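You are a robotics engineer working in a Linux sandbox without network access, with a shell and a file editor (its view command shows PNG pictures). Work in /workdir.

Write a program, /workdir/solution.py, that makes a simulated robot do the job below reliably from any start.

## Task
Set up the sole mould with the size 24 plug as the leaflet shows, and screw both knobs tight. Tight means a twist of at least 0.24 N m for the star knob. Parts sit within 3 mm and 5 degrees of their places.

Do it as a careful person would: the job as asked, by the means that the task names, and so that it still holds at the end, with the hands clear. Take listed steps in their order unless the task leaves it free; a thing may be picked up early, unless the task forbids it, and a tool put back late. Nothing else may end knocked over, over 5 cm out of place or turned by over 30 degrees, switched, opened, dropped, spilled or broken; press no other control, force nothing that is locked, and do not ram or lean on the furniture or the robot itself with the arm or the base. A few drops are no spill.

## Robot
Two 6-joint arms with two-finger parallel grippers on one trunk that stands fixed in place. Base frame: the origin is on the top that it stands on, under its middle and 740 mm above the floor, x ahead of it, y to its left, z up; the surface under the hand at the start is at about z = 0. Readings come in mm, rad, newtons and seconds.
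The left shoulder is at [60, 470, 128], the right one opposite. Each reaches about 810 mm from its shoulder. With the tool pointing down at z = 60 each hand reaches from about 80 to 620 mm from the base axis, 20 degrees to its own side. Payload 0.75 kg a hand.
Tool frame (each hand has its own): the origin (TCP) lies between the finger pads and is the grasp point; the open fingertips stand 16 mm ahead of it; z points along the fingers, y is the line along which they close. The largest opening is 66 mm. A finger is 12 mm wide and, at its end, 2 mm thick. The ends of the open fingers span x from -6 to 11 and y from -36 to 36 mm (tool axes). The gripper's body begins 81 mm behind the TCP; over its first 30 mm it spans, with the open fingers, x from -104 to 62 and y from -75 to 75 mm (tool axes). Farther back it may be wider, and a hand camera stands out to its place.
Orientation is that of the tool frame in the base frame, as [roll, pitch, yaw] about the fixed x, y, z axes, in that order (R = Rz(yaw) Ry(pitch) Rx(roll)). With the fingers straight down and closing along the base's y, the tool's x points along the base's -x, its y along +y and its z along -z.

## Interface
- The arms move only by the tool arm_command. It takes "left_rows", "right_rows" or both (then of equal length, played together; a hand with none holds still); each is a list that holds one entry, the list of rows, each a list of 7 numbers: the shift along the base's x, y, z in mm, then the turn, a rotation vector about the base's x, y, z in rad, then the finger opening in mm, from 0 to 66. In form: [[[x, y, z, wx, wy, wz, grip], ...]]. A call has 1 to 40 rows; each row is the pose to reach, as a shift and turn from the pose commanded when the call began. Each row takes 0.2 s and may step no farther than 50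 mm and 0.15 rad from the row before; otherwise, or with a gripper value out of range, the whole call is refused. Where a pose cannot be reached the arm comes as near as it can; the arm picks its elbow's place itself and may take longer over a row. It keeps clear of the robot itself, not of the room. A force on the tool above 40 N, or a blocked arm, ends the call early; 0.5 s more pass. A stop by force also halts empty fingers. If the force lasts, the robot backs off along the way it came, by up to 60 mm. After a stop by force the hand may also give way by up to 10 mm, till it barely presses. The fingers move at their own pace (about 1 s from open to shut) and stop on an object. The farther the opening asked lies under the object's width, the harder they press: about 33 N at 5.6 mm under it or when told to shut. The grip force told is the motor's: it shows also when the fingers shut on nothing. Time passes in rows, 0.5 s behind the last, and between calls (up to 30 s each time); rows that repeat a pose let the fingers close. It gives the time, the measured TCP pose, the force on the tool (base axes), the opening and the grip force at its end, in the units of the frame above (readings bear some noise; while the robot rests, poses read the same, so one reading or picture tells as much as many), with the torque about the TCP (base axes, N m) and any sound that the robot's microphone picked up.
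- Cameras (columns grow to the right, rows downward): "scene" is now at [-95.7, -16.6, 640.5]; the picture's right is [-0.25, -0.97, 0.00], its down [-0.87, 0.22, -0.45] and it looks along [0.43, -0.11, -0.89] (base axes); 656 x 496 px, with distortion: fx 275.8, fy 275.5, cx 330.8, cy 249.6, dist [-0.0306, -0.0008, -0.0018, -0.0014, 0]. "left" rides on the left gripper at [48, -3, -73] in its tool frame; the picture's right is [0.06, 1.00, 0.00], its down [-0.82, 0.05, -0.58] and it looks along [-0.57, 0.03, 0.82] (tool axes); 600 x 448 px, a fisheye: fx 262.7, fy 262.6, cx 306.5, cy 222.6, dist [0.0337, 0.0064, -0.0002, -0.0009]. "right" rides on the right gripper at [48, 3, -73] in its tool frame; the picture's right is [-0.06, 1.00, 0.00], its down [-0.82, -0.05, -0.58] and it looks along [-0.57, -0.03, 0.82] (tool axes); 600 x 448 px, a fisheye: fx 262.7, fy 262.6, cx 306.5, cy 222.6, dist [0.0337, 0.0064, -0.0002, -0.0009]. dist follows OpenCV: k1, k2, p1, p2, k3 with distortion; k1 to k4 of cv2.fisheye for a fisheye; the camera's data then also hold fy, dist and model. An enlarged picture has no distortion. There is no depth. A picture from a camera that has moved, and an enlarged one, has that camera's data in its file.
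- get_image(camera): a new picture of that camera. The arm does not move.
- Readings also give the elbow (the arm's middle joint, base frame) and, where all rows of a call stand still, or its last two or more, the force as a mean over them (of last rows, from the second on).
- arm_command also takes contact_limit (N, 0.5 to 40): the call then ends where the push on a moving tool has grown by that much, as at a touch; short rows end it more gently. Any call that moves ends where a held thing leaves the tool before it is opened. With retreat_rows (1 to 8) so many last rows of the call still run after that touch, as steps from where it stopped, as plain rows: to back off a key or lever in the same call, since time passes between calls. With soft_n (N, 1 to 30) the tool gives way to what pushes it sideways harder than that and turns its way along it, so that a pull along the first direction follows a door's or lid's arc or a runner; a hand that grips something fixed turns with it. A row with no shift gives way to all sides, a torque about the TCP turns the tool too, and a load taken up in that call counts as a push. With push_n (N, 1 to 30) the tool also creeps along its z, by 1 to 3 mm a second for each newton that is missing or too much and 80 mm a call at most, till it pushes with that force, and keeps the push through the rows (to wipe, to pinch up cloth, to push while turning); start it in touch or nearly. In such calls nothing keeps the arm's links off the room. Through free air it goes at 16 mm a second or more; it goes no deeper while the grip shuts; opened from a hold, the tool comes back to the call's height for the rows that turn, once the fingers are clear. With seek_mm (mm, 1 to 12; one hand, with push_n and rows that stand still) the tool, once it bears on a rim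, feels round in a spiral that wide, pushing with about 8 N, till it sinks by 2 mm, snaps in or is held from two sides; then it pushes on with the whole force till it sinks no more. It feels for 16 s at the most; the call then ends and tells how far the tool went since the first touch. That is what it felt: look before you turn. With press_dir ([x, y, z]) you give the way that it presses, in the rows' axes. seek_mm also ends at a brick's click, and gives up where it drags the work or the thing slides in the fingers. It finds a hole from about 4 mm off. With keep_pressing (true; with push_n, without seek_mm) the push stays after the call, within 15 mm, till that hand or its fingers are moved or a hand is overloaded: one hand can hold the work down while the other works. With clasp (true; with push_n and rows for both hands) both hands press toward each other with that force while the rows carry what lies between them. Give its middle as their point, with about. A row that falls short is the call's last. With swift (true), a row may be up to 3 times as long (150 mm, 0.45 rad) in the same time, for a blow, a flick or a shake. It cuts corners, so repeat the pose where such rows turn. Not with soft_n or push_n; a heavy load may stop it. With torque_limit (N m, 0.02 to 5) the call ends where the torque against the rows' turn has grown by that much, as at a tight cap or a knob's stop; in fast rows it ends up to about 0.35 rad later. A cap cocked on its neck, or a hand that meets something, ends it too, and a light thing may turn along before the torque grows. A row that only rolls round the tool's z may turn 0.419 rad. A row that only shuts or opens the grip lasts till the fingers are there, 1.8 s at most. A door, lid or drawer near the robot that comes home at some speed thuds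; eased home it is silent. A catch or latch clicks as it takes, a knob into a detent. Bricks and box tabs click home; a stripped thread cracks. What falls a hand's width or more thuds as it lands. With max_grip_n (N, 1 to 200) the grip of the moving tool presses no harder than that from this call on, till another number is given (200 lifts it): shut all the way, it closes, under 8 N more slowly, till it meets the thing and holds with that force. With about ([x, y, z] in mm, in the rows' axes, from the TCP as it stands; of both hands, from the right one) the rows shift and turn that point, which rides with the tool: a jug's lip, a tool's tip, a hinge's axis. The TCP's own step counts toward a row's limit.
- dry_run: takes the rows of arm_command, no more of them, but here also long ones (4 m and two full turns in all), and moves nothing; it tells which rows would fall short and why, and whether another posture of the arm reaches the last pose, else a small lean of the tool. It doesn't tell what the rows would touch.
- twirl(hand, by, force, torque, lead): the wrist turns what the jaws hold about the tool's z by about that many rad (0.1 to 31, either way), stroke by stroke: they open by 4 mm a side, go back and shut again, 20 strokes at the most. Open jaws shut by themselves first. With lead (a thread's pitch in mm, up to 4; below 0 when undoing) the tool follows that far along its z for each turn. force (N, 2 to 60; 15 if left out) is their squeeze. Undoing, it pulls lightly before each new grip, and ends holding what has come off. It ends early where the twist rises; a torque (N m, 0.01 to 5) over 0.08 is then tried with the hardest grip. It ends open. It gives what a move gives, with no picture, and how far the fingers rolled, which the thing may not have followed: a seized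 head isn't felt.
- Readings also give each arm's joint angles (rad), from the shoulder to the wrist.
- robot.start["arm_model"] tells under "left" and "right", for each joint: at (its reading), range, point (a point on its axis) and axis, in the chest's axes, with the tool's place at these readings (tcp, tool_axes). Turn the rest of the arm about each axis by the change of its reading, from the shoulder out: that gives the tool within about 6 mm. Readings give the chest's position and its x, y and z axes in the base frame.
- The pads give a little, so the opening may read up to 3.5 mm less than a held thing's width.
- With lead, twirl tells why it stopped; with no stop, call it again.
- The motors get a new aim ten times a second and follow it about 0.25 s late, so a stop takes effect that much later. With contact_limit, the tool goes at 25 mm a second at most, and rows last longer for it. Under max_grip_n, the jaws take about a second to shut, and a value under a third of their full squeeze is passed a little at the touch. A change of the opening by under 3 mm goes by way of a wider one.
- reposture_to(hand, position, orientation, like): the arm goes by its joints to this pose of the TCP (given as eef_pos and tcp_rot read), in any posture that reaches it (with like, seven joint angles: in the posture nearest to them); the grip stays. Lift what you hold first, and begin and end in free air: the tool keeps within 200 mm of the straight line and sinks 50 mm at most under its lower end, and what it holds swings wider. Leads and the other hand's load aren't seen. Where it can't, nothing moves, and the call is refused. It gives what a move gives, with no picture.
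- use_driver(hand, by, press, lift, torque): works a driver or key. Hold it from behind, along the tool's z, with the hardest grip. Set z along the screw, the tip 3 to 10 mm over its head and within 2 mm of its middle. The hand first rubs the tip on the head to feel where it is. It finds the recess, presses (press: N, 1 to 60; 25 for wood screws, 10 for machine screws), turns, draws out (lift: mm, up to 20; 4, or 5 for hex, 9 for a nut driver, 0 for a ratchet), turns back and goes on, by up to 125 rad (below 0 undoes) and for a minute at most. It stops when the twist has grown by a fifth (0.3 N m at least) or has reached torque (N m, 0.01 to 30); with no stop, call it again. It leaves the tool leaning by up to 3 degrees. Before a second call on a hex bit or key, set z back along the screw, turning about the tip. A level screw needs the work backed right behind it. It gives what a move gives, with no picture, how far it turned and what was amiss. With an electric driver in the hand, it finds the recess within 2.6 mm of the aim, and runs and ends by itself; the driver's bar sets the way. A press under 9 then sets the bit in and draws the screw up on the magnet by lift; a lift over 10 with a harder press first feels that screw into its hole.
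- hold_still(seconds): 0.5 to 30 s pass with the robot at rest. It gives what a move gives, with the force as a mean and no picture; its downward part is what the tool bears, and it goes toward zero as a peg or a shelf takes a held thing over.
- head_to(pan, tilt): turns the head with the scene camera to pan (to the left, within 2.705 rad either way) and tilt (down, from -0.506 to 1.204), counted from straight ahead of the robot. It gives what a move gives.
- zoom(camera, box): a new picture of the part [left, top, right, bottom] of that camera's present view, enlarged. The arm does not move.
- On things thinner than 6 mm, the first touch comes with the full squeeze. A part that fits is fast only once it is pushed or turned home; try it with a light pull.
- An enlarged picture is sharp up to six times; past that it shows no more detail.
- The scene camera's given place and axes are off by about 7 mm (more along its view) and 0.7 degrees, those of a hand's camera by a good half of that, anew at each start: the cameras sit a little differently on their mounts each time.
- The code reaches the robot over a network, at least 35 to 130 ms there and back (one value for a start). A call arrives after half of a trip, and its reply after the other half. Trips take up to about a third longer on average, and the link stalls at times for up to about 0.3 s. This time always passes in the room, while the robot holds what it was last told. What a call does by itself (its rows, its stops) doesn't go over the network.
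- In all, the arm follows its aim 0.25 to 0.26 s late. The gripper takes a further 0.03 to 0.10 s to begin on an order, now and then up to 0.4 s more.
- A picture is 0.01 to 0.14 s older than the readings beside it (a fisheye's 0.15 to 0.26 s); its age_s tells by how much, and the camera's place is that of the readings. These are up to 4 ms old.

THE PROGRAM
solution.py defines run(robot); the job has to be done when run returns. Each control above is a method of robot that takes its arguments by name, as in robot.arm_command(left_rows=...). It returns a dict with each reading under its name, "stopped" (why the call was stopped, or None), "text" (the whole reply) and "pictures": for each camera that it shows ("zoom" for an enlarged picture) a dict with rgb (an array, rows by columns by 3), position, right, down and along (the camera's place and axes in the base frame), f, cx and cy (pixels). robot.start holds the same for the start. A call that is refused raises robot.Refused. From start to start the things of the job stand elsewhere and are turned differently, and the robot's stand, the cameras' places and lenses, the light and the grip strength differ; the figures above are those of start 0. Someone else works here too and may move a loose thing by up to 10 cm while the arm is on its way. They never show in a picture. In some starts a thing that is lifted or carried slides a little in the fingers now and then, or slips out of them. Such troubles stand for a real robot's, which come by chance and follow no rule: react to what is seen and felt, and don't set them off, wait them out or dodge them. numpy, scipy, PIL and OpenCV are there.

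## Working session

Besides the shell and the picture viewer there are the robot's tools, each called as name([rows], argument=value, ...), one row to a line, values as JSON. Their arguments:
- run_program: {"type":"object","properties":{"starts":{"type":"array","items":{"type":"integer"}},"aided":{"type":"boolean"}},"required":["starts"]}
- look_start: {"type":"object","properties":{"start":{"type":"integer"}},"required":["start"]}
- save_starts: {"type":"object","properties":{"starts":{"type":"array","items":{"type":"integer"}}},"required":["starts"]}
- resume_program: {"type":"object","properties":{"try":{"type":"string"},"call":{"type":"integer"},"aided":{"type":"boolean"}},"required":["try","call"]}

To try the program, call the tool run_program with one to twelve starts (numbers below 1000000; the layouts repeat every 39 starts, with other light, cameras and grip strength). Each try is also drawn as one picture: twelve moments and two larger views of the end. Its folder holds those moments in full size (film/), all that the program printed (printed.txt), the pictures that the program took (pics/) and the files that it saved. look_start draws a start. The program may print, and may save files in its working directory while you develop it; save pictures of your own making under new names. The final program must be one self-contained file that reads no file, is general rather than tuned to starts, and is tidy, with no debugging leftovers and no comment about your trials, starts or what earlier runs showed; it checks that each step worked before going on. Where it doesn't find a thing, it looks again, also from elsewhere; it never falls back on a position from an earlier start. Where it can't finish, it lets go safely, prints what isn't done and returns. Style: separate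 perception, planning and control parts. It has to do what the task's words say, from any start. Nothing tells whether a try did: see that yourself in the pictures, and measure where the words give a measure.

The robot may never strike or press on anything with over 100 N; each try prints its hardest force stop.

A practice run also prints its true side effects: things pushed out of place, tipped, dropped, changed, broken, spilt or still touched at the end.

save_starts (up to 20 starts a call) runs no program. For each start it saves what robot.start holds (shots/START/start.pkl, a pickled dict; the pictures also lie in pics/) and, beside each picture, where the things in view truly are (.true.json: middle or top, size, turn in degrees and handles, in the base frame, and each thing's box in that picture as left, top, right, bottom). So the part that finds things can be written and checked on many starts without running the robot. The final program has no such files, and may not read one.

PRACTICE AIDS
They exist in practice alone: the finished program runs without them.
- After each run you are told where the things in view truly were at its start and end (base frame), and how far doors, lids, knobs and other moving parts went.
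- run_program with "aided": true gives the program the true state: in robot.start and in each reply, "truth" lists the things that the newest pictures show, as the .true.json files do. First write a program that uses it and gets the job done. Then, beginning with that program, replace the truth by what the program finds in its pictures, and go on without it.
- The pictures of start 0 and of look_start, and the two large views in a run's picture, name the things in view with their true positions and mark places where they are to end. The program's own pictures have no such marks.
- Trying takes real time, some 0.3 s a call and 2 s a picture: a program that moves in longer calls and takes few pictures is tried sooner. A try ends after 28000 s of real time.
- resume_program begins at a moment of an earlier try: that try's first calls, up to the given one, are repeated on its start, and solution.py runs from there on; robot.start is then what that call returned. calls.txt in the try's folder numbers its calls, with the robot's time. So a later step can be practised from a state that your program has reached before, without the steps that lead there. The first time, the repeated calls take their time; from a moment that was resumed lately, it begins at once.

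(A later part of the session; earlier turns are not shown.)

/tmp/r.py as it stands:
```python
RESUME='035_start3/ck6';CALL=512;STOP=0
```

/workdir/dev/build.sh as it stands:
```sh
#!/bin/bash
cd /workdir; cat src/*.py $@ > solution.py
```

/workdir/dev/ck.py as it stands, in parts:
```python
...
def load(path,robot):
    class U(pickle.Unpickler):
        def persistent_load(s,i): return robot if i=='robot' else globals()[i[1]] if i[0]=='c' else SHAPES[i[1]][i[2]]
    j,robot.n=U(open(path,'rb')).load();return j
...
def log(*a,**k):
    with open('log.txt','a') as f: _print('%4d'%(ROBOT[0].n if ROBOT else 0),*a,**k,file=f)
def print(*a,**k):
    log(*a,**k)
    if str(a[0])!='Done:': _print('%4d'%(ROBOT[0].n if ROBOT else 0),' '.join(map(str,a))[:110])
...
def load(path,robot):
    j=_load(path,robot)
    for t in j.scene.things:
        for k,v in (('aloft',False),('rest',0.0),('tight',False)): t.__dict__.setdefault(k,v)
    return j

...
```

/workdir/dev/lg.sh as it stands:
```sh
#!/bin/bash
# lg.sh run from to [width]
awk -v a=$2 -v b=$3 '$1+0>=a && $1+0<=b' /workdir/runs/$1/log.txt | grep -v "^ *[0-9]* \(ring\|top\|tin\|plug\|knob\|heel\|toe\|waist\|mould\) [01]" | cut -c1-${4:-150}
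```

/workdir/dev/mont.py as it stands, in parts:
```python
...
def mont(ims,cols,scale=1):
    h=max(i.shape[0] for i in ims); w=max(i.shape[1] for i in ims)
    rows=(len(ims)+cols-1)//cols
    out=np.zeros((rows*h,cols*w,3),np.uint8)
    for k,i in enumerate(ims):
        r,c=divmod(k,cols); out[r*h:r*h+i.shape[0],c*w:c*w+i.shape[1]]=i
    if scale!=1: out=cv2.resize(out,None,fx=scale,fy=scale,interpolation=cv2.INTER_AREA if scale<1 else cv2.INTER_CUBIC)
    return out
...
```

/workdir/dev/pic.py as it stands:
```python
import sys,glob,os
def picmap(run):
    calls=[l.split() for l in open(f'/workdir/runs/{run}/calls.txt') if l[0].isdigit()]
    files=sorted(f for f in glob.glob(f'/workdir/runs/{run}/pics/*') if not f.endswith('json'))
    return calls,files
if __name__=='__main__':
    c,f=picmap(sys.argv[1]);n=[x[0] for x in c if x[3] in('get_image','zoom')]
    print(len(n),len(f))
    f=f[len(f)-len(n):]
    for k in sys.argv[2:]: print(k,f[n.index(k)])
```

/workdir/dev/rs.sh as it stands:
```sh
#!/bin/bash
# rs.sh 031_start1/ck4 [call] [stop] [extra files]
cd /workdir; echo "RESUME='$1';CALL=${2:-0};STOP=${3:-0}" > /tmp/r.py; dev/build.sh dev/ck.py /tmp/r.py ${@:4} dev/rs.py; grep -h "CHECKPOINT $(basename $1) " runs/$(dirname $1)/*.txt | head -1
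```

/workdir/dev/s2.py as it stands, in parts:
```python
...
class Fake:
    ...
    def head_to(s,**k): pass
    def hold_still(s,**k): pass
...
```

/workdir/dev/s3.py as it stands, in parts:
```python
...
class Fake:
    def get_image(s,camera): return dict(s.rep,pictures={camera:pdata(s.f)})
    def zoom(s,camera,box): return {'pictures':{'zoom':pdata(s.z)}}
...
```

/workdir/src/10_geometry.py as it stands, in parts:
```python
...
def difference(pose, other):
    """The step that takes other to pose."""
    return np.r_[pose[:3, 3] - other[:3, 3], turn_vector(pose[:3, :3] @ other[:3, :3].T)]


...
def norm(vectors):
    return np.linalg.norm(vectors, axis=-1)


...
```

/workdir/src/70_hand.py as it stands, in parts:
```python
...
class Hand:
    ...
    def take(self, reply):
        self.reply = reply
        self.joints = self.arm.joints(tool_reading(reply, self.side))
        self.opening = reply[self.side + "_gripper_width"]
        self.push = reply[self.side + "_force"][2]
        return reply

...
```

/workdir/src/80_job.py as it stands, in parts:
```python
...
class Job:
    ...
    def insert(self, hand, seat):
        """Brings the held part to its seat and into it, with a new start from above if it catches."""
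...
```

```bash
cd /workdir && dev/lg.sh 039_start13 215 285 190 | grep -v "^ *[0-9]* {" | head -90; sed -n 262,275p runs/039_start13/calls.txt
```

```text
 216 MOVE ring left 0.91 -0.45 0.0 0.0 True [551. 294.  -0.] [367. -66.]
 219   settle 1 [-0.3 -0.   0.2  0.1  0.1 -0. ] ring 0.90/288
 221   settle 1 [ 0.1 -0.1 -0.  -0.  -0.  -0. ] ring 0.90/250
 224   at [-0.7 -1.  -0.  -0.4  0.2  0.2]
 225   gripped 29.5 29.0 32.8
 227   held 0.97 [ 0.1  0.2 -0.1  0.2 -0.   0.2]
 227   settle 1 [0. 0. 0. 0. 0. 0.] 
 227     TRUE ring  [545. 273.  58.] mine-true [3.7 3.3 0.3] yaw 90.0 89.7
 236   held 0.9 [ 0.3 -0.  -0.1 -0.   0.1  0.1]
 236   settle 1 [ 0.2  1.  -0.4  0.1 -0.   0. ] mould 0.72/54 heel 0.99/28 toe 0.98/30 waist 0.97/69 top 0.95/29 plug 0.87/24
 236     TRUE ring  [364. -53. 112.] mine-true [ 2.2  5.3 -0.1] yaw -91.0 -91.3
 238   held 0.9 [ 0.  0.  0. -0. -0. -0.]
 238   settle 1 [-0.1  0.5 -0.3  0.   0.  -0.1] heel 0.99/31 toe 0.98/36 waist 0.98/89 top 0.96/32 plug 0.87/30
 238     TRUE ring  [366. -71.  89.] mine-true [ 0.9  5.4 -0.4] yaw -90.0 -91.0
 241   held 0.9 [ 0.  0.  0. -0.  0.  0.]
 241   settle 1 [ 1.1  0.6  0.3  0.1 -0.1  0.1] heel 0.99/36 toe 0.99/32 waist 0.97/93 top 0.89/48 plug 0.87/29
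 241     TRUE ring  [364. -69.  75.] mine-true [3.2 5.4 1. ] yaw -91.0 -91.1
 241   hover [ 0.8  2.1 -6.7  0.9 -0.5 -0.6] [-1. -5. -4.  5.  4. 12.]
 243   hover [-0.3  0.7 -5.5  0.6  0.1  0. ] [-1. -9. -5.  8.  4. 11.]
 246   held 0.92 [ 0.  0.  0. -0.  0.  0.]
 246   settle 1 [ 0.1  0.   0.2 -0.  -0.  -0.1] heel 0.99/33 toe 0.99/33 waist 0.98/89 top 0.97/35 plug 0.86/30
 246     TRUE ring  [363. -70.  77.] mine-true [2.6 4.6 1.2] yaw -90.0 -90.7
 246   hover [-1.   0.2 -4.5  0.2  0.3 -0.3] [ -1. -11.  -6.   7.   4.  12.]
 249   held 0.92 [ 0. -0.  0. -0.  0. -0.]
 249   settle 1 [ 0.8  0.4  0.2 -0.  -0.1  0.1] heel 0.99/33 toe 0.99/33 waist 0.98/91 top 0.98/33 plug 0.86/30
 249     TRUE ring  [364. -70.  78.] mine-true [3.  5.2 0.7] yaw -90.0 -90.5
 249   hover [ 0.5  0.8 -4.   0.3  0.1 -0. ] [ -1. -13.  -6.   7.   4.  13.]
 252   held 0.92 [-0.  0.  0.  0.  0.  0.]
 252   settle 1 [-0.1 -0.  -0.3  0.   0.  -0. ] heel 0.99/31 toe 0.99/35 waist 0.98/89 top 0.99/32 plug 0.87/30
 252     TRUE ring  [363. -72.  83.] mine-true [ 2.8  5.7 -0.3] yaw -90.0 -90.5
 252   hover [-0.8 -0.7 -0.1  0.1  0.2 -0.1] [ -1. -15.  -3.   7.   2.  12.]
 253     descend 44.6 [-0.9 -0.9 44.4 -0.   0.1 -0.1] -3.8
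 254     descend 39.2 [-1.6 -0.2 38.6  0.1  0.1 -0.3] -4.5
 255     descend 33.7 [-1.2 -0.7 36.  -0.1  0.1 -0.3] -3.3
 256     descend 28.2 [ 0.1 -0.4 30.4  0.  -0.2  0. ] -3.7
 257     descend 28.2 [-0.3  0.2 27.4  0.1 -0.1  0.2] -4.3
 258   held 0.93 [-0.  -0.   0.  -0.   0.1  0. ]
 258   settle 1 [-0.3 -0.1 -0.2  0.1  0.  -0.1] mould 0.32/31 heel 0.93/51 toe 0.99/30 waist 0.93/94 top 0.88/64 plug 0.85/30
 258     TRUE ring  [364. -70.  60.] mine-true [ 1.8  4.6 -0.3] yaw -90.0 -90.4
 258   rim 34.2 low 26.6 high 27.8 [-0.7  0.2 27.2  0.2 -0.2  0.1] -4.3
 259     descend 21.8 [-0.2 -0.3 26.   0.1 -0.3 -0.1] -4.1
 260     descend 16.4 [-0.2 -1.5 22.3 -0.6 -0.4 -0.2] -3.1
 261     descend 11.0 [ 0.4 -1.2 18.1 -0.6 -0.3 -0.1] 0.1
 262     descend 5.7 [ 0.5 -1.6 17.2 -1.1  0.4  0.5] 9.3
 263     descend 5.7 [ 0.7 -1.6 17.1 -1.1  0.4  0.7] 8.0
 264     descend 5.7 [ 0.7 -1.6 17.1 -1.1  0.4  0.7] 7.4
 265   held 0.88 [ 0.6 -0.2 -0.6  0.8  0.9  0.5]
 265   settle 1 [-0.4  0.  -0.4 -0.   0.1  0.1] mould 0.49/43 heel 0.84/55 toe 0.98/33 waist 0.96/120 top 0.90/78 plug 0.85/38
 265     TRUE ring  [365. -71.  50.] mine-true [ 2.1  4.5 -0.1] yaw -90.0 -90.5
 265   rim 8.4 low 16.0 high 18.7 [ 0.5 -0.9 17.4 -0.3  0.9 -0. ] 7.4
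 267   held 0.82 [ 0.7  0.1  0.6 -0.6  1.5  0.3]
 267   settle 1 [-0.2 -0.7 -0.4  0.   0.   0.1] mould 0.61/63 heel 0.99/44 waist 0.97/73 top 0.88/107 plug 0.79/38
 267     TRUE ring  [365. -70.  37.] mine-true [1.4 4.5 0. ] yaw -90.0 -90.3
 267   rim 8.4 low 1.3 high 7.7 [-0.   0.2  4.5  1.5 -0.5  0.1] -5.0
 268   down [ 0.6  0.3  3.1 -0.1  0.2 -0. ] -4.5
 270 Setback: the left arm was stopped: stopped in row 6 (left hand): the force on the tool passed its limit at 40 N (the readings are from after the stop); the commanded pose is now the mea
262 314.6 s reposture_to
263 315.4 s reposture_to
264 316.3 s reposture_to
265 316.5 s get_image
266 322.7 s arm_command
267 322.9 s get_image
268 329.0 s arm_command
269 330.3 s arm_command
270 332.1 s arm_command
271 333.4 s arm_command
272 335.5 s arm_command
273 335.7 s dry_run
274 339.3 s arm_command
275 340.4 s head_to
```

```bash
cd /workdir && export OMP_NUM_THREADS=1 OPENBLAS_NUM_THREADS=1; awk '$4=="get_image" && $1>240 && $1<275 {printf "%s ", $1}' runs/039_start13/calls.txt; echo; awk '$4=="get_image" && $1>215 && $1<300 {printf "%s ", $1}' runs/039_start16/calls.txt; echo; dev/lg.sh 039_start16 205 300 190 | grep -v "^ *[0-9]* {" | head -90
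```

```text
241 246 249 252 258 265 267 
219 223 225 228 233 236 239 245 247 261 264 278 289 291 297 
 208 MOVE ring left 0.47 -0.3 0.0 0.0 True [459. 279.  -0.] [364. -75.]
 211   settle 1 [ 0.4  0.4  0.9 -0.1 -0.1 -0. ] ring 0.90/281 mould 0.81/207 heel 0.93/32 waist 0.78/45
 213   settle 1 [-0.   0.4  0.  -0.   0.   0.1] ring 0.91/246 mould 0.80/216 heel 0.83/32 waist 0.65/45
 216   at [ 0.6 -0.1 -0.3 -0.1  0.   0.2]
 217   gripped 26.1 25.5 29.9
 219   held 0.9 [ 1.3 -0.4 -0.7 -0.3  0.5 -1. ]
 219   settle 1 [ 0.2  0.1  0.2 -0.1 -0.   0. ] mould 0.83/128 heel 0.93/33 waist 0.79/45
 219     TRUE ring  [465. 295.  63.] mine-true [-1.2 -5.8  0.5] yaw -109.0 -109.2
 223   held 0.79 [ 0.2  0.  -0.  -0.   0.2 -0.1]
 223   settle 1 [-0.6 -0.  -0.3  0.2 -0.1 -0.2] mould 0.88/55 knob 0.86/27 plug 0.92/18 heel 0.99/28 toe 0.99/26 waist 0.98/52
 223     TRUE ring  [361. -59. 116.] mine-true [-1.5 -4.1  0.5] yaw -90.0 -89.9
 225   held 0.88 [ 0.1 -0.  -0.   0.1  0.   0. ]
 225   settle 1 [ 0.2 -0.  -1.1  0.2  0.  -0. ] top 0.94/31 mould 0.94/44 knob 0.93/18 heel 0.99/33 toe 0.99/27 waist 0.97/73 plug 0.84/20
 225     TRUE ring  [366. -70.  86.] mine-true [-1.5 -4.2 -0. ] yaw -89.0 -89.6
 228   held 0.87 [-0.  -0.  -0.   0.1  0.1 -0.1]
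 228   settle 1 [ 3.4  1.5  4.1 -0.2 -0.5  0.7] top 0.91/37 mould 0.97/41 heel 0.99/34 toe 1.00/26 waist 0.97/71 plug 0.86/20
 228     TRUE ring  [361. -71.  78.] mine-true [ 4.5 -2.5  5.8] yaw -90.0 -89.1
 228   hover [1.6 1.2 1.1 0.2 0.  1. ] [-2. -4.  2.  1. -4. -5.]
 230   hover [ 0.8 -0.  -3.   0.  -0.1 -0.1] [-1. -6. -0.  1. -1. -3.]
 233   held 0.86 [ 0.1  0.   0.1  0.   0.1 -0. ]
 233   settle 1 [ 1.4  0.5 -0.5  0.  -0.1  0.1] top 0.98/33 mould 0.83/36 knob 0.93/22 plug 0.88/18 plug 0.86/18 heel 0.99/36 toe 0.99/28 waist 0.97/87 plug 0.78/30
 233     TRUE ring  [359. -72.  77.] mine-true [ 2.4 -2.8  2. ] yaw -90.0 -90.1
 233   hover [-2.5 -0.1 -3.7  0.3  0.5  0. ] [-2. -5. -0.  1. -1. -6.]
 236   held 0.87 [ 0. -0.  0. -0.  0. -0.]
 236   settle 1 [ 1.4  0.4  1.3 -0.1 -0.1  0.2] top 0.92/38 mould 0.96/34 knob 0.97/24 plug 0.90/19 heel 0.99/35 toe 0.99/26 waist 0.96/78 plug 0.82/24
 236     TRUE ring  [361. -71.  74.] mine-true [ 2.7 -3.   4.2] yaw -90.0 -89.9
 236   hover [-0.2  0.8 -4.5  0.3  0.   0.2] [-2. -7. -4.  2.  1. -7.]
 239   held 0.88 [-0.  -0.  -0.   0.   0.1 -0.1]
 239   settle 1 [ 0.7  0.3 -0.3  0.   0.1  0.4] top 0.94/38 mould 0.96/34 knob 0.93/24 plug 0.77/16 plug 0.93/19 heel 0.99/35 toe 0.99/26 waist 0.97/78 plug 0.82/24
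 239     TRUE ring  [361. -71.  76.] mine-true [ 3.2 -2.9  2.2] yaw -90.0 -90.0
 239   hover [ 0.3  0.8 -4.6  0.3  0.2  0.1] [-2. -8. -5.  2.  3. -5.]
 240     descend 39.8 [-1.2 -0.5 39.1 -0.1  0.4  0. ] -4.0
 241     descend 34.0 [-0.7 -0.3 35.4 -0.3  0.1  0. ] -4.5
 242     descend 28.2 [ 0.2 -1.1 32.5 -0.6 -0.2 -0.1] -3.6
 243     descend 28.2 [ 0.3 -1.1 30.3 -0.6 -0.3 -0.2] -2.6
 244     descend 28.2 [ 0.4 -1.2 30.  -0.6 -0.3 -0.2] -2.3
 245   held 0.84 [ 2.4  0.1  0.7  0.3  5.3 -1.5]
 245   settle 1 [-1.9 -0.7 -2.4  0.1  0.3 -0.2] top 0.97/63 mould 0.76/36 knob 0.96/36 plug 0.86/28 plug 0.85/28 heel 0.99/52 toe 0.98/30 waist 0.96/94 plug 0.80/30
 245     TRUE ring  [362. -71.  59.] mine-true [-0.7 -4.7 -0.4] yaw -89.0 -89.5
 245   rim 34.2 low 16.9 high 35.4 [-2.7 -0.4 26.1  4.8  0.6  0.7] -2.3
 247   held 0.84 [-0.1 -0.   0.  -0.1 -0.   0. ]
 247   settle 1 [-1.5 -0.1 -1.3  0.2  0.2 -0.2] top 0.99/41 mould 0.85/50 knob 0.97/21 plug 0.91/18 plug 0.93/26 heel 1.00/30 toe 0.99/31 waist 0.96/57
 247     TRUE ring  [363. -71.  94.] mine-true [-0.4 -3.7 -0.4] yaw -89.0 -89.1
 248 Setback: the left arm was stopped: stopped (left hand): the arm was blocked; the commanded pose is now the measured one
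 254 While letting go: the left arm was stopped: stopped in row 6 (left hand): the force on the tool passed its limit at 40 N (the readings are from after the stop); the commanded pose is no
 261   held 0.85 [ 3.4 -0.2 -0.3  0.9 11.7 -0.2]
 261   settle 1 [-0.5  0.3  0.5 -0.1 -0.1 -0.2] mould 0.86/58 knob 0.94/43
 261     TRUE ring  [226.  83.  84.] mine-true [-0.5 -4.8  0.6] yaw -141.0 -141.1
 264   held 0.9 [ 0.1  0.   0.   0.1  0.1 -0. ]
 264   settle 1 [ 1.5 -1.1  1.2 -0.4 -0.3  0. ] mould 0.91/79 knob 0.92/29
 264     TRUE ring  [209.  79.  30.] mine-true [ 1.9 -6.5  2.4] yaw -142.0 -141.7
 265     descend 20.2 [ 0.2 -0.1 19.5 -0.  -0.3  0.2] -2.8
 266     descend 15.1 [-1.1 -0.6 15.  -0.2  0.1 -0. ] -3.8
 267     descend 9.9 [-1.2 -1.1 10.3 -0.2  0.1 -0.1] -3.2
 268     descend 4.7 [-1.5 -0.5  4.8 -0.2  0.1 -0.2] -3.8
 269     descend -0.5 [-0.9 -1.   2.8 -0.4  0.  -0.4] 4.8
 270     descend -0.5 [-0.7 -1.7  2.7 -0.6  0.1 -0.1] 10.2
 271     descend -0.5 [-0.5 -2.   2.8 -0.7  0.2  0. ] 11.7
 285 MOVE ring right 0.05 0 0.0 0.0 True [202.  76.   0.] [364. -75.]
 289   settle 1 [-1.1 -0.2 -0.8 -0.2  0.1 -0.2] mould 0.95/130 heel 0.94/19 toe 0.98/23 waist 0.94/22 ring 0.91/302
 291   settle 1 [-0.8  0.2 -1.4 -0.1  0.1 -0. ] mould 0.99/89 ring 0.91/266
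 294   at [-0.4 -0.2 -0.2  0.2 -0.  -0.2]
 295   gripped 29.2 29.0 30.2
 297   held 0.96 [ 1.   0.  -0.1  0.2  0.3  0.5]
 297   settle 1 [-0.3 -0.  -0.6 -0.1  0.1 -0. ] mould 0.96/155 heel 0.96/23 toe 0.98/29 waist 0.94/34
 297     TRUE ring  [203.  79.  68.] mine-true [-0.8 -4.5 -0.4] yaw -142.0 -142.1
```

```bash
cd /workdir && sed -n 225,236p runs/039_start16/calls.txt; cat dev/rs.py; python3 - <<'E'
import json,glob
import sys;sys.path.insert(0,'dev')
from pic import picmap
c,f=picmap('039_start16');n=[x[0] for x in c if x[3] in('get_image','zoom')];f=f[len(f)-len(n):]
for k in ('223','225','228','233','236','239','245'):
    j=json.load(open(f[n.index(k)].replace('.png','.json')));print(k,{a:b for a,b in j.items() if a in('age_s','position')})
E
```

```text
225 272.0 s get_image
226 273.4 s reposture_to
227 274.3 s reposture_to
228 274.3 s get_image
229 275.6 s reposture_to
230 276.4 s reposture_to
231 277.2 s reposture_to
232 278.1 s reposture_to
233 278.1 s get_image
234 279.5 s reposture_to
235 280.3 s reposture_to
236 280.3 s get_image
def run(robot):
    j=resume(robot,RESUME)
    if CALL:
        j.robot.n=CALL;j.stale=True
        for h in j.hands: h.take(robot.start);h.command=h.command_for(h.joints);h.parked=None;h.grip=min(66,max(h.opening,30))
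    if STOP: globals()['STEPS']=STEPS[:STOP]
    j.work();j.park()
223 {'position': [313.3, 10.2, 186.2], 'age_s': 0.218}
225 {'position': [317.6, -1.3, 156.0], 'age_s': 0.215}
228 {'position': [313.9, -2.5, 148.7], 'age_s': 0.246}
233 {'position': [312.6, -2.8, 146.9], 'age_s': 0.227}
236 {'position': [313.7, -1.9, 144.7], 'age_s': 0.214}
239 {'position': [314.5, -1.6, 145.9], 'age_s': 0.232}
245 {'position': [314.8, -1.8, 128.9], 'age_s': 0.226}
```

```bash
cd /workdir && cat > /tmp/x1.py <<'E'
_look2=Job.look
def _l2(j,hand,read=False):
    p0=hand.pose;j0=hand.joints
    s0=hand.eye.take(hand.joints,hand.opening)
    parked=hand.parked
    hand.take(j.robot.hold_still(seconds=0.5))
    s1=hand.eye.take(hand.joints,hand.opening)
    g=[cv2.cvtColor(np.clip(s.pictures[0].smooth,0,255).astype(np.uint8),cv2.COLOR_RGB2GRAY) for s in (s0,s1)]
    pts=cv2.goodFeaturesToTrack(g[0],60,0.03,10,mask=s0.pictures[0].usable.astype(np.uint8))
    q,st,_=cv2.calcOpticalFlowPyrLK(g[0],g[1],pts,None)
    log('  STILL moved',(difference(hand.pose,p0)*[1,1,1,57,57,57]).round(1),'flow px',np.percentile(norm((q-pts)[st==1]),[50,80]).round(2))
    _look2(j,hand,read)
Job.look=_l2
E
dev/rs.sh 039_start16/ck4 0 6 /tmp/x1.py
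```

```text
 202 CHECKPOINT ck4 202 241.9 real 415
```

run_program(starts=[16], aided=true)

```text
start 16: the simulator could not run this start; take another
```

resume_program(try="039_start16", call=202, aided=true)

```text
start 16: the program ran to its end; ended at 378 s after 155 calls; force stops 0; side effects: none; picture: runs/041_start16/film.png
truly, at the start (base frame, mm): heel insert middle [441.0, 110.0, 8.0], turned -90.0 degrees; waist insert middle [176.0, -87.0, 8.0], turned 112.0 degrees; toe insert middle [219.0, 408.0, 8.0], turned 113.0 degrees; size plug middle [248.0, -61.0, 8.0], turned -157.0 degrees; ring plate middle [459.0, 284.0, 7.0], turned -110.0 degrees; top plate middle [396.0, -382.0, 22.0], turned 92.0 degrees; star knob middle [466.0, -19.0, 14.0], turned 102.0 degrees; star knob middle [297.0, -258.0, 14.0], turned -176.0 degrees; mould leaflet middle [604.0, -124.0, 133.0], turned -90.0 degrees; size plug middle [255.0, -380.0, 8.0], turned -90.0 degrees; size plug middle [310.0, -410.0, 8.0], turned -90.0 degrees
truly, at the end (base frame, mm): heel insert middle [365.0, -16.0, 26.0], turned -90.0 degrees; waist insert middle [363.0, -61.0, 26.0], turned -90.0 degrees; toe insert middle [365.0, -114.0, 26.0], turned -90.0 degrees; size plug middle [363.0, -60.0, 26.0], turned -89.0 degrees; ring plate middle [365.0, -70.0, 33.0], turned -90.0 degrees; top plate middle [365.0, -69.0, 59.0], turned -90.0 degrees; star knob middle [466.0, -19.0, 14.0], turned 102.0 degrees; star knob middle [297.0, -258.0, 14.0], turned -176.0 degrees; size plug middle [310.0, -410.0, 8.0], turned -90.0 degrees; size plug middle [255.0, -380.0, 8.0], turned -90.0 degrees; sealed wax tin middle [645.0, -470.0, 30.0], turned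 -78.0 degrees
```

```bash
cd /workdir && grep -E "STILL|settle|TRUE|hover|descend|rim|down" runs/041_start16/log.txt | cut -c1-95 | head -120
```

```text
 211   settle 1 [ 0.5  0.7  1.2  0.  -0.1  0. ] ring 0.90/276 mould 0.83/206 heel 0.92/33 waist
 213   settle 1 [-0.3 -0.  -0.1 -0.1  0.1  0. ] ring 0.92/244 mould 0.83/215 heel 0.86/32 waist
 221   STILL moved [ 0.3  0.   0.5  0.1 -0.  -0. ] flow px [0.29 0.5 ]
 222   settle 1 [-0.   0.   0.1 -0.1  0.1  0.1] mould 0.85/124 heel 0.91/32 waist 0.74/45
 222     TRUE ring  [464. 297.  65.] mine-true [-2.  -6.2 -0.2] yaw -109.0 -109.3
 228   STILL moved [-0.2  0.3  0.2 -0.2 -0.1  0. ] flow px [1.54 2.45]
 229   settle 1 [-0.5  0.1 -0.6  0.2 -0.   0. ] mould 0.89/56 knob 0.88/30 plug 0.93/18 heel 0.
 229     TRUE ring  [362. -57. 117.] mine-true [-0.8 -4.7 -0.2] yaw -90.0 -89.9
 233   STILL moved [ 0.  -0.3  0.   0.  -0.  -0. ] flow px [0.95 1.49]
 234   settle 1 [ 0.1 -0.  -1.   0.1  0.  -0.1] top 0.94/32 mould 0.93/56 heel 1.00/32 toe 1.00
 234     TRUE ring  [368. -69.  87.] mine-true [-1.4 -4.5 -0.6] yaw -90.0 -89.7
 239   STILL moved [-0.5  0.1 -0.8 -0.   0.  -0.1] flow px [ 5.57 12.95]
 240   settle 1 [ 0.2 -0.  -0.9  0.1  0.1  0. ] top 0.94/41 mould 0.90/38 knob 0.94/23 plug 0.8
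 240     TRUE ring  [363. -69.  77.] mine-true [-0.7 -4.3 -0.1] yaw -90.0 -89.8
 240   hover [-1.6  1.5 -5.8  0.3  0.5  0.3] [-2.  1. -9.  1.  6. -8.]
 242   hover [ 0.  -0.2  0.2  0.3  0.2 -0.1] [-2. -2. -1.  1. -0. -8.]
 247   STILL moved [-0.9 -0.2 -1.  -0.   0.1 -0. ] flow px [ 5.32 11.35]
 248   settle 1 [ 0.3  0.2 -0.5  0.   0.  -0. ] top 0.99/35 mould 0.89/36 knob 0.98/22 plug 0.8
 248     TRUE ring  [364. -70.  77.] mine-true [-1.2 -4.6 -0.1] yaw -90.0 -90.3
 248   hover [-1.1  0.2 -5.9  0.3  0.3 -0.2] [-2. -4. -4.  1.  2. -7.]
 253   STILL moved [-0.7 -0.5 -0.4  0.1  0.  -0.1] flow px [ 5.14 10.81]
 254   settle 1 [ 0.2  0.1 -0.5  0.   0.1 -0.1] top 0.98/36 mould 0.90/36 knob 0.97/22 plug 0.8
 254     TRUE ring  [363. -70.  79.] mine-true [-0.5 -4.5  0.2] yaw -90.0 -90.1
 254   hover [-1.3  0.3 -3.5  0.8  0.1  0. ] [-2. -5. -4.  3.  1. -8.]
 259   STILL moved [-0.6 -0.3 -0.4  0.  -0.   0. ] flow px [ 6.32 11.29]
 260   settle 1 [ 0.   0.  -0.5 -0.   0.1  0.1] top 0.99/33 mould 0.94/36 knob 0.94/22 plug 0.8
 260     TRUE ring  [365. -71.  79.] mine-true [-1.2 -4.2 -0.7] yaw -90.0 -90.3
 260   hover [-0.2 -0.5 -4.4  0.4  0.2 -0.2] [-2. -8. -2.  2. -0. -6.]
 261     descend 39.9 [-0.5  0.4 37.9  0.4  0.2 -0.2] -4.3
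 262     descend 34.1 [-0.1 -0.2 34.9  0.1  0.1 -0. ] -3.9
 263     descend 28.2 [ 0.1 -0.7 31.5 -0.2 -0.   0. ] -3.6
 264     descend 28.2 [ 0.  -0.5 28.7 -0.2  0.1  0. ] -3.7
 267   STILL moved [ 0.   0.2 -0.4 -0.  -0.   0. ] flow px [0.62 0.93]
 268   settle 1 [-0.3 -0.1 -0.2  0.1  0.1 -0. ] top 0.97/53 mould 0.73/32 knob 0.96/28 plug 0.7
 268     TRUE ring  [364. -71.  61.] mine-true [-0.5 -4.4 -0. ] yaw -90.0 -90.1
 268   rim 34.2 low 28.1 high 28.8 [-0.3 -0.7 28.4 -0.1 -0.3  0. ] -3.1
 269     descend 22.7 [-1.6 -1.9 26.8 -0.3 -0.1 -0.1] -4.0
 270     descend 17.0 [-1.4 -1.9 19.6 -0.5  0.  -0. ] -3.3
 271     descend 11.2 [-0.3 -1.9 17.3 -0.6 -0.2 -0.6] 4.6
 272     descend 5.5 [-0.2 -1.6  7.9 -0.6 -0.2 -0.6] -4.2
 273     descend 5.5 [-0.3 -1.7  6.6 -0.5 -0.2 -0.6] -3.2
 274     descend 5.5 [-0.3 -1.7  6.3 -0.5 -0.2 -0.6] -3.6
 277   STILL moved [ 0.   0.1 -0.4 -0.   0.1 -0. ] flow px [0.59 0.9 ]
 278   settle 1 [-0.1  0.1 -0.5  0.1  0.1 -0. ] top 0.97/83 mould 0.88/33 knob 0.94/49 plug 0.8
 278     TRUE ring  [365. -70.  39.] mine-true [-1.1 -4.9 -0.8] yaw -90.0 -89.7
 278   rim 8.4 low 2.9 high 8.4 [ 0.1  0.   5.6  1.4 -0.3  0.4] -3.1
 282   STILL moved [ 0.  -0.   0.  -0.   0.  -0.1] flow px [0.29 0.4 ]
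 283   settle 1 [-0.1 -0.1 -0.7 -0.   0.1  0. ] top 0.96/76 mould 0.90/35 knob 0.93/45 plug 0.7
 283     TRUE ring  [365. -70.  38.] mine-true [-1.3 -4.2 -1.3] yaw -90.0 -90.4
 283   rim 8.4 low 2.0 high 6.4 [-0.3  0.7  4.2  0.9  0.7 -0.2] -4.3
 283   down [-0.3  0.7  4.2  0.9  0.7 -0.2] -4.3
 286   settle 1 [ 0.  -0.   0.2 -0.  -0.  -0. ] top 0.90/109 mould 0.80/111 knob 0.93/56 knob 0
 294   settle 1 [ 1.2 -1.2 -0.3  0.2  0.1  0. ] top 0.98/113 mould 0.66/144 knob 0.92/45 plug 0
 296   settle 1 [ 0.7  0.3 -0.7  0.1 -0.1  0. ] top 0.98/100 mould 0.60/152 knob 0.88/46 plug 0
 304   STILL moved [ 0.3  0.1  0.5  0.  -0.1  0. ] flow px [0.31 0.47]
 305   settle 1 [ 0.2  0.1  0.   0.  -0.1  0. ] mould 0.68/104 knob 0.92/45 plug 0.95/37 plug 0
 305     TRUE top p [ 396. -382.   80.] mine-true [-2.2 -3.8  0.3] yaw 92.0 92.3
 311   STILL moved [0.1 0.2 0.1 0.  0.  0. ] flow px [0.74 1.48]
 312   settle 1 [ 0.2  0.2 -0.1  0.   0.1  0.1] mould 0.72/46 knob 0.87/53 plug 0.92/29 plug 0.
 312     TRUE top p [295. -68. 104.] mine-true [-0.4 -5.   0.6] yaw -90.0 -89.8
 316   STILL moved [ 0.1  0.2  0.1  0.  -0.   0. ] flow px [0.38 0.64]
 317   settle 1 [-0.1 -0.  -0.5 -0.   0.1  0.1] knob 0.91/37 plug 0.93/29
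 317     TRUE top p [366. -71. 101.] mine-true [-1.4 -5.3  0.5] yaw -90.0 -90.2
 322   STILL moved [-0.4  0.3 -0.4  0.   0.1 -0. ] flow px [13.94 15.11]
 323   settle 1 [ 0.1  0.1 -0.7  0.   0.1  0. ] knob 0.93/50 plug 0.93/29
 323     TRUE top p [363. -69.  93.] mine-true [-0.7 -5.  -0.2] yaw -90.0 -90.2
 323   hover [-1.7  0.7 -4.  -0.2  0.5 -0. ] [ 1. -1. -2. -3.  5.  0.]
 325   hover [-0.4  0.1  0.4  0.   0.  -0. ] [ 1. -1. -2. -4.  4. -0.]
 330   STILL moved [-0.3  0.3 -2.9 -0.2  0.2  0.1] flow px [12.68 14.11]
 331   settle 1 [-0.1 -0.  -0.2 -0.   0.1 -0. ] knob 0.93/46 plug 0.92/29
 331     TRUE top p [364. -69.  95.] mine-true [-1.2 -5.  -0.2] yaw -90.0 -90.1
 331   hover [-1.1  0.6 -2.  -0.2  0.   0. ] [ 0. -0. -2. -2.  5. -2.]
 336   STILL moved [-0.8  0.2 -1.7 -0.1  0.2 -0. ] flow px [14.04 15.46]
 337   settle 1 [-0.1  0.  -0.3 -0.   0.1  0. ] knob 0.91/45 plug 0.94/29
 337     TRUE top p [364. -69.  95.] mine-true [-0.9 -4.9  0. ] yaw -90.0 -90.0
 337   hover [-0.7  0.8 -1.8 -0.1 -0.1  0.1] [-1. -0. -2. -1.  6. -3.]
 338     descend 32.1 [-0.8  0.5 32.3 -0.1 -0.1  0.1] -2.7
 339     descend 27.0 [-0.7  0.7 27.1 -0.1 -0.1  0.1] -3.7
 340     descend 22.0 [-0.4  1.  22.  -0.1 -0.1  0.1] -4.0
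 341     descend 16.9 [-0.2  0.9 17.3 -0.1 -0.1  0. ] -4.0
 344   STILL moved [-0.4 -0.1 -0.8 -0.  -0.  -0. ] flow px [0.88 1.5 ]
 345   settle 1 [-0.   0.1 -0.3 -0.   0.   0.1] knob 0.87/76 plug 0.91/29
 345     TRUE top p [364. -68.  74.] mine-true [-0.7 -5.7  0.3] yaw -90.0 -90.0
 345   rim 22.9 low 16.2 high 16.6 [-0.5  0.9 16.4 -0.1 -0.1  0.1] -3.5
 346     descend 10.8 [-0.2  0.8 10.9 -0.1 -0.1  0. ] -4.6
 347     descend 5.1 [-0.6  0.3  5.4 -0.1 -0.1  0. ] -2.8
 348     descend -0.5 [ 0.4  0.2  1.2  0.  -0.1 -0. ] 2.8
 351   STILL moved [ 0.1  0.  -0.3  0.  -0.  -0. ] flow px [0.27 0.41]
 352   settle 1 [-0.1  0.  -0.7 -0.   0.  -0. ] mould 0.84/67 knob 0.94/21 knob 0.93/79 plug 0.
 352     TRUE top p [365. -69.  59.] mine-true [-0.9 -5.7 -0.6] yaw -90.0 -90.1
 352   rim 3.1 low 0.1 high 0.9 [0.2 0.1 0.5 0.1 0.1 0. ] 1.6
 352   down [0.2 0.1 0.5 0.1 0.1 0. ] 1.6
 355   settle 1 [ 0.2 -0.2 -0.1 -0.   0.  -0. ] mould 0.90/79 knob 0.95/38 knob 0.91/63 plug 0.
```

```bash
cd /workdir && cat > /tmp/x2.py <<'E'
def run(robot):
    def show(r,t):
        log(t,{k:np.round(r[k],2).tolist() for k in ('left_eef_pos','left_force','left_wrist_torque','left_gripper_width','left_joint angles')},r['stopped'])
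    show(robot.start,'start')
    robot.get_image(camera='left');robot.head_to(pan=0,tilt=1.0);robot.hold_still(seconds=0.5);robot.get_image(camera='scene');robot.zoom(camera='scene',box=[260,120,460,271])
    g=robot.start['left_gripper_width']
    for k in range(8):
        r=robot.arm_command(left_rows=[[[0,0,5,0,0,0,41.5]]*2]);show(r,'up')
    robot.get_image(camera='left')
E
dev/build.sh dev/ck.py /tmp/x2.py; ls runs/039_start13/film | head -20; grep -n "^27[01] " runs/039_start13/calls.txt
```

```text
00_0s.png
01_36s.png
02_75s.png
03_116s.png
04_159s.png
05_212s.png
06_280s.png
07_369s.png
08_462s.png
09_574s.png
10_642s.png
11_734s.png
270:270 332.1 s arm_command
271:271 333.4 s arm_command
```

resume_program(try="039_start13", call=269, aided=true)

```text
start 13: the program ran to its end; ended at 342 s after 14 calls; force stops 0; side effects: none; picture: runs/042_start13/film.png
truly, at the start (base frame, mm): heel insert middle [209.0, -94.0, 8.0], turned 29.0 degrees; waist insert middle [295.0, 107.0, 8.0], turned -154.0 degrees; toe insert middle [281.0, 336.0, 8.0], turned 143.0 degrees; size plug middle [226.0, -318.0, 8.0], turned -155.0 degrees; ring plate middle [547.0, 292.0, 7.0], turned 91.0 degrees; top plate middle [443.0, -328.0, 22.0], turned -95.0 degrees; star knob middle [256.0, -223.0, 14.0], turned 139.0 degrees; star knob middle [219.0, 81.0, 14.0], turned 112.0 degrees; mould leaflet middle [634.0, -70.0, 133.0], turned -90.0 degrees; size plug middle [255.0, -380.0, 8.0], turned -90.0 degrees; size plug middle [310.0, -410.0, 8.0], turned -90.0 degrees
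truly, at the end (base frame, mm): heel insert middle [364.0, -16.0, 26.0], turned -89.0 degrees; waist insert middle [363.0, -60.0, 26.0], turned -90.0 degrees; toe insert middle [365.0, -114.0, 26.0], turned -90.0 degrees; size plug middle [363.0, -60.0, 26.0], turned -94.0 degrees; ring plate middle [364.0, -70.0, 33.0], turned -90.0 degrees; top plate middle [443.0, -328.0, 22.0], turned -95.0 degrees; star knob middle [256.0, -223.0, 14.0], turned 139.0 degrees; star knob middle [219.0, 81.0, 14.0], turned 112.0 degrees; mould leaflet middle [634.0, -70.0, 133.0], turned -90.0 degrees; size plug middle [310.0, -410.0, 8.0], turned -90.0 degrees; size plug middle [255.0, -380.0, 8.0], turned -90.0 degrees; sealed wax tin middle [645.0, -470.0, 30.0], turned -78.0 degrees
```

```bash
cd /workdir && cut -c1-260 runs/042_start13/log.txt; ls runs/042_start13/pics | grep png; python3 - <<'E'
import cv2,glob,sys
sys.path.insert(0,'dev');from mont import mont
f=sorted(glob.glob('runs/042_start13/pics/*.png'))[-4:]
cv2.imwrite('/tmp/a.png',mont([cv2.resize(cv2.imread(x),(600,448)) for x in (f[0],f[2],f[3])],2))
E
```

```text
   0 start {'left_eef_pos': [411.4, -59.3, 55.1], 'left_force': [4.5, -4.5, -4.8], 'left_wrist_torque': [-0.24, -0.31, 0.23], 'left_gripper_width': 40.3, 'left_joint angles': [0.89, 0.82, 0.0, 0.96, 0.38, 0.96, -0.76]} None
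   0 up {'left_eef_pos': [411.3, -59.1, 56.1], 'left_force': [5.3, -9.0, -6.8], 'left_wrist_torque': [-0.25, -0.39, 0.29], 'left_gripper_width': 40.3, 'left_joint angles': [0.89, 0.82, 0.0, 0.96, 0.38, 0.97, -0.76]} None
   0 up {'left_eef_pos': [410.7, -59.0, 59.3], 'left_force': [6.1, -5.5, -7.7], 'left_wrist_torque': [-0.25, -0.36, 0.26], 'left_gripper_width': 40.3, 'left_joint angles': [0.89, 0.82, 0.0, 0.95, 0.37, 0.99, -0.74]} None
   0 up {'left_eef_pos': [404.0, -61.0, 63.4], 'left_force': [-0.3, -0.1, -2.3], 'left_wrist_torque': [-0.13, -0.1, 0.06], 'left_gripper_width': 41.4, 'left_joint angles': [0.9, 0.82, 0.0, 0.93, 0.37, 1.02, -0.74]} None
   0 up {'left_eef_pos': [404.1, -61.4, 67.4], 'left_force': [2.6, -3.8, -2.3], 'left_wrist_torque': [-0.01, 0.07, -0.04], 'left_gripper_width': 41.4, 'left_joint angles': [0.9, 0.81, 0.0, 0.92, 0.37, 1.03, -0.74]} None
   0 up {'left_eef_pos': [404.0, -61.0, 70.8], 'left_force': [0.4, -1.6, -2.7], 'left_wrist_torque': [-0.11, 0.0, 0.02], 'left_gripper_width': 41.4, 'left_joint angles': [0.9, 0.81, 0.0, 0.92, 0.37, 1.04, -0.74]} None
   0 up {'left_eef_pos': [404.1, -61.8, 77.4], 'left_force': [1.2, -0.3, -2.6], 'left_wrist_torque': [-0.13, -0.07, 0.06], 'left_gripper_width': 41.4, 'left_joint angles': [0.9, 0.81, 0.0, 0.9, 0.36, 1.05, -0.73]} None
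   0 up {'left_eef_pos': [404.4, -61.7, 80.8], 'left_force': [1.1, -0.8, -3.0], 'left_wrist_torque': [-0.1, -0.07, 0.04], 'left_gripper_width': 41.4, 'left_joint angles': [0.9, 0.8, 0.0, 0.89, 0.36, 1.06, -0.73]} None
   0 up {'left_eef_pos': [404.6, -62.3, 86.7], 'left_force': [0.8, -0.4, -2.3], 'left_wrist_torque': [-0.13, -0.01, 0.05], 'left_gripper_width': 41.4, 'left_joint angles': [0.9, 0.8, 0.0, 0.88, 0.36, 1.08, -0.72]} None
307_left.png
310_scene.png
311_zoom.png
320_left.png
```

View /tmp/a.png

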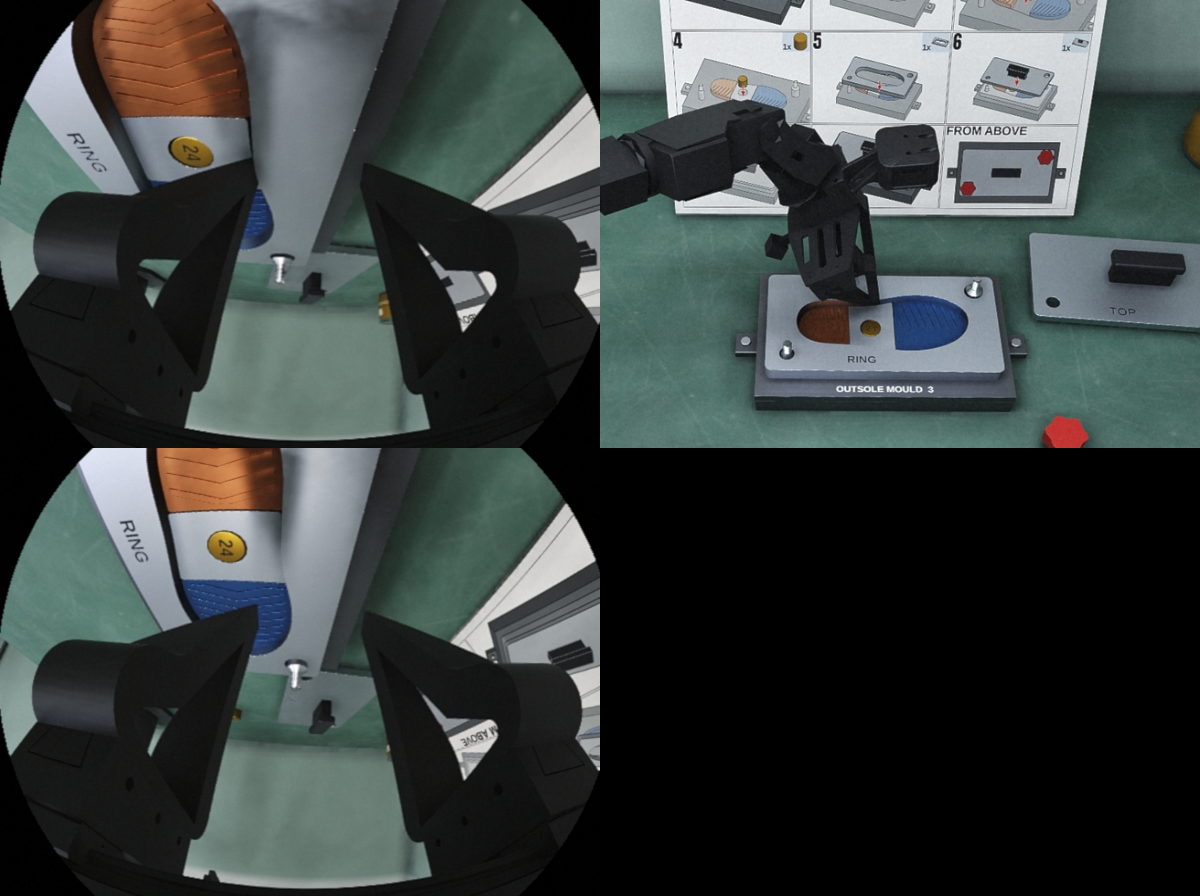

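resume_program(try="039_start13", call=270, aided=true)

```text
start 13: the program ran to its end; ended at 344 s after 14 calls; force stops 1, the hardest at 40 N; side effects: none; picture: runs/043_start13/film.png
truly, at the start (base frame, mm): heel insert middle [209.0, -94.0, 8.0], turned 29.0 degrees; waist insert middle [295.0, 107.0, 8.0], turned -154.0 degrees; toe insert middle [281.0, 336.0, 8.0], turned 143.0 degrees; size plug middle [226.0, -318.0, 8.0], turned -155.0 degrees; ring plate middle [547.0, 292.0, 7.0], turned 91.0 degrees; top plate middle [443.0, -328.0, 22.0], turned -95.0 degrees; star knob middle [256.0, -223.0, 14.0], turned 139.0 degrees; star knob middle [219.0, 81.0, 14.0], turned 112.0 degrees; mould leaflet middle [634.0, -70.0, 133.0], turned -90.0 degrees; size plug middle [255.0, -380.0, 8.0], turned -90.0 degrees; size plug middle [310.0, -410.0, 8.0], turned -90.0 degrees
truly, at the end (base frame, mm): heel insert middle [364.0, -16.0, 26.0], turned -89.0 degrees; waist insert middle [363.0, -60.0, 26.0], turned -90.0 degrees; toe insert middle [365.0, -114.0, 26.0], turned -90.0 degrees; size plug middle [364.0, -59.0, 26.0], turned -92.0 degrees; ring plate middle [365.0, -70.0, 33.0], turned -90.0 degrees; top plate middle [443.0, -328.0, 22.0], turned -95.0 degrees; star knob middle [256.0, -223.0, 14.0], turned 139.0 degrees; star knob middle [219.0, 81.0, 14.0], turned 112.0 degrees; mould leaflet middle [634.0, -70.0, 133.0], turned -90.0 degrees; size plug middle [310.0, -410.0, 8.0], turned -90.0 degrees; size plug middle [255.0, -380.0, 8.0], turned -90.0 degrees; sealed wax tin middle [645.0, -470.0, 30.0], turned -78.0 degrees
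```

```bash
cd /workdir && cut -c1-260 runs/043_start13/log.txt | head -5; python3 - <<'E'
import cv2,glob,sys
sys.path.insert(0,'dev');from mont import mont
f=sorted(glob.glob('runs/043_start13/pics/*.png'))[-4:]
cv2.imwrite('/tmp/a.png',mont([cv2.resize(cv2.imread(x),(600,448)) for x in (f[0],f[2])],2))
E
```

```text
   0 start {'left_eef_pos': [411.8, -57.9, 57.8], 'left_force': [1.1, -0.1, -2.5], 'left_wrist_torque': [-0.01, -0.12, 0.02], 'left_gripper_width': 42.1, 'left_joint angles': [0.89, 0.82, 0.0, 0.96, 0.38, 0.98, -0.74]} stopped in row 6 (left hand): the force o
   0 up {'left_eef_pos': [411.3, -58.5, 57.5], 'left_force': [2.8, -2.8, -3.2], 'left_wrist_torque': [-0.08, -0.12, 0.05], 'left_gripper_width': 41.0, 'left_joint angles': [0.89, 0.82, 0.0, 0.95, 0.37, 0.98, -0.74]} None
   0 up {'left_eef_pos': [410.8, -57.8, 58.8], 'left_force': [0.2, -2.4, -7.0], 'left_wrist_torque': [-0.23, -0.29, 0.16], 'left_gripper_width': 40.3, 'left_joint angles': [0.89, 0.82, 0.0, 0.95, 0.37, 1.0, -0.73]} None
   0 up {'left_eef_pos': [410.7, -58.1, 65.3], 'left_force': [-2.7, 1.5, -1.3], 'left_wrist_torque': [-0.09, -0.12, 0.0], 'left_gripper_width': 41.0, 'left_joint angles': [0.89, 0.82, 0.0, 0.92, 0.36, 1.02, -0.72]} None
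   0 up {'left_eef_pos': [409.7, -57.9, 66.9], 'left_force': [-1.0, 0.5, -2.6], 'left_wrist_torque': [-0.12, -0.05, 0.01], 'left_gripper_width': 41.0, 'left_joint angles': [0.89, 0.82, 0.0, 0.92, 0.36, 1.03, -0.71]} None
```

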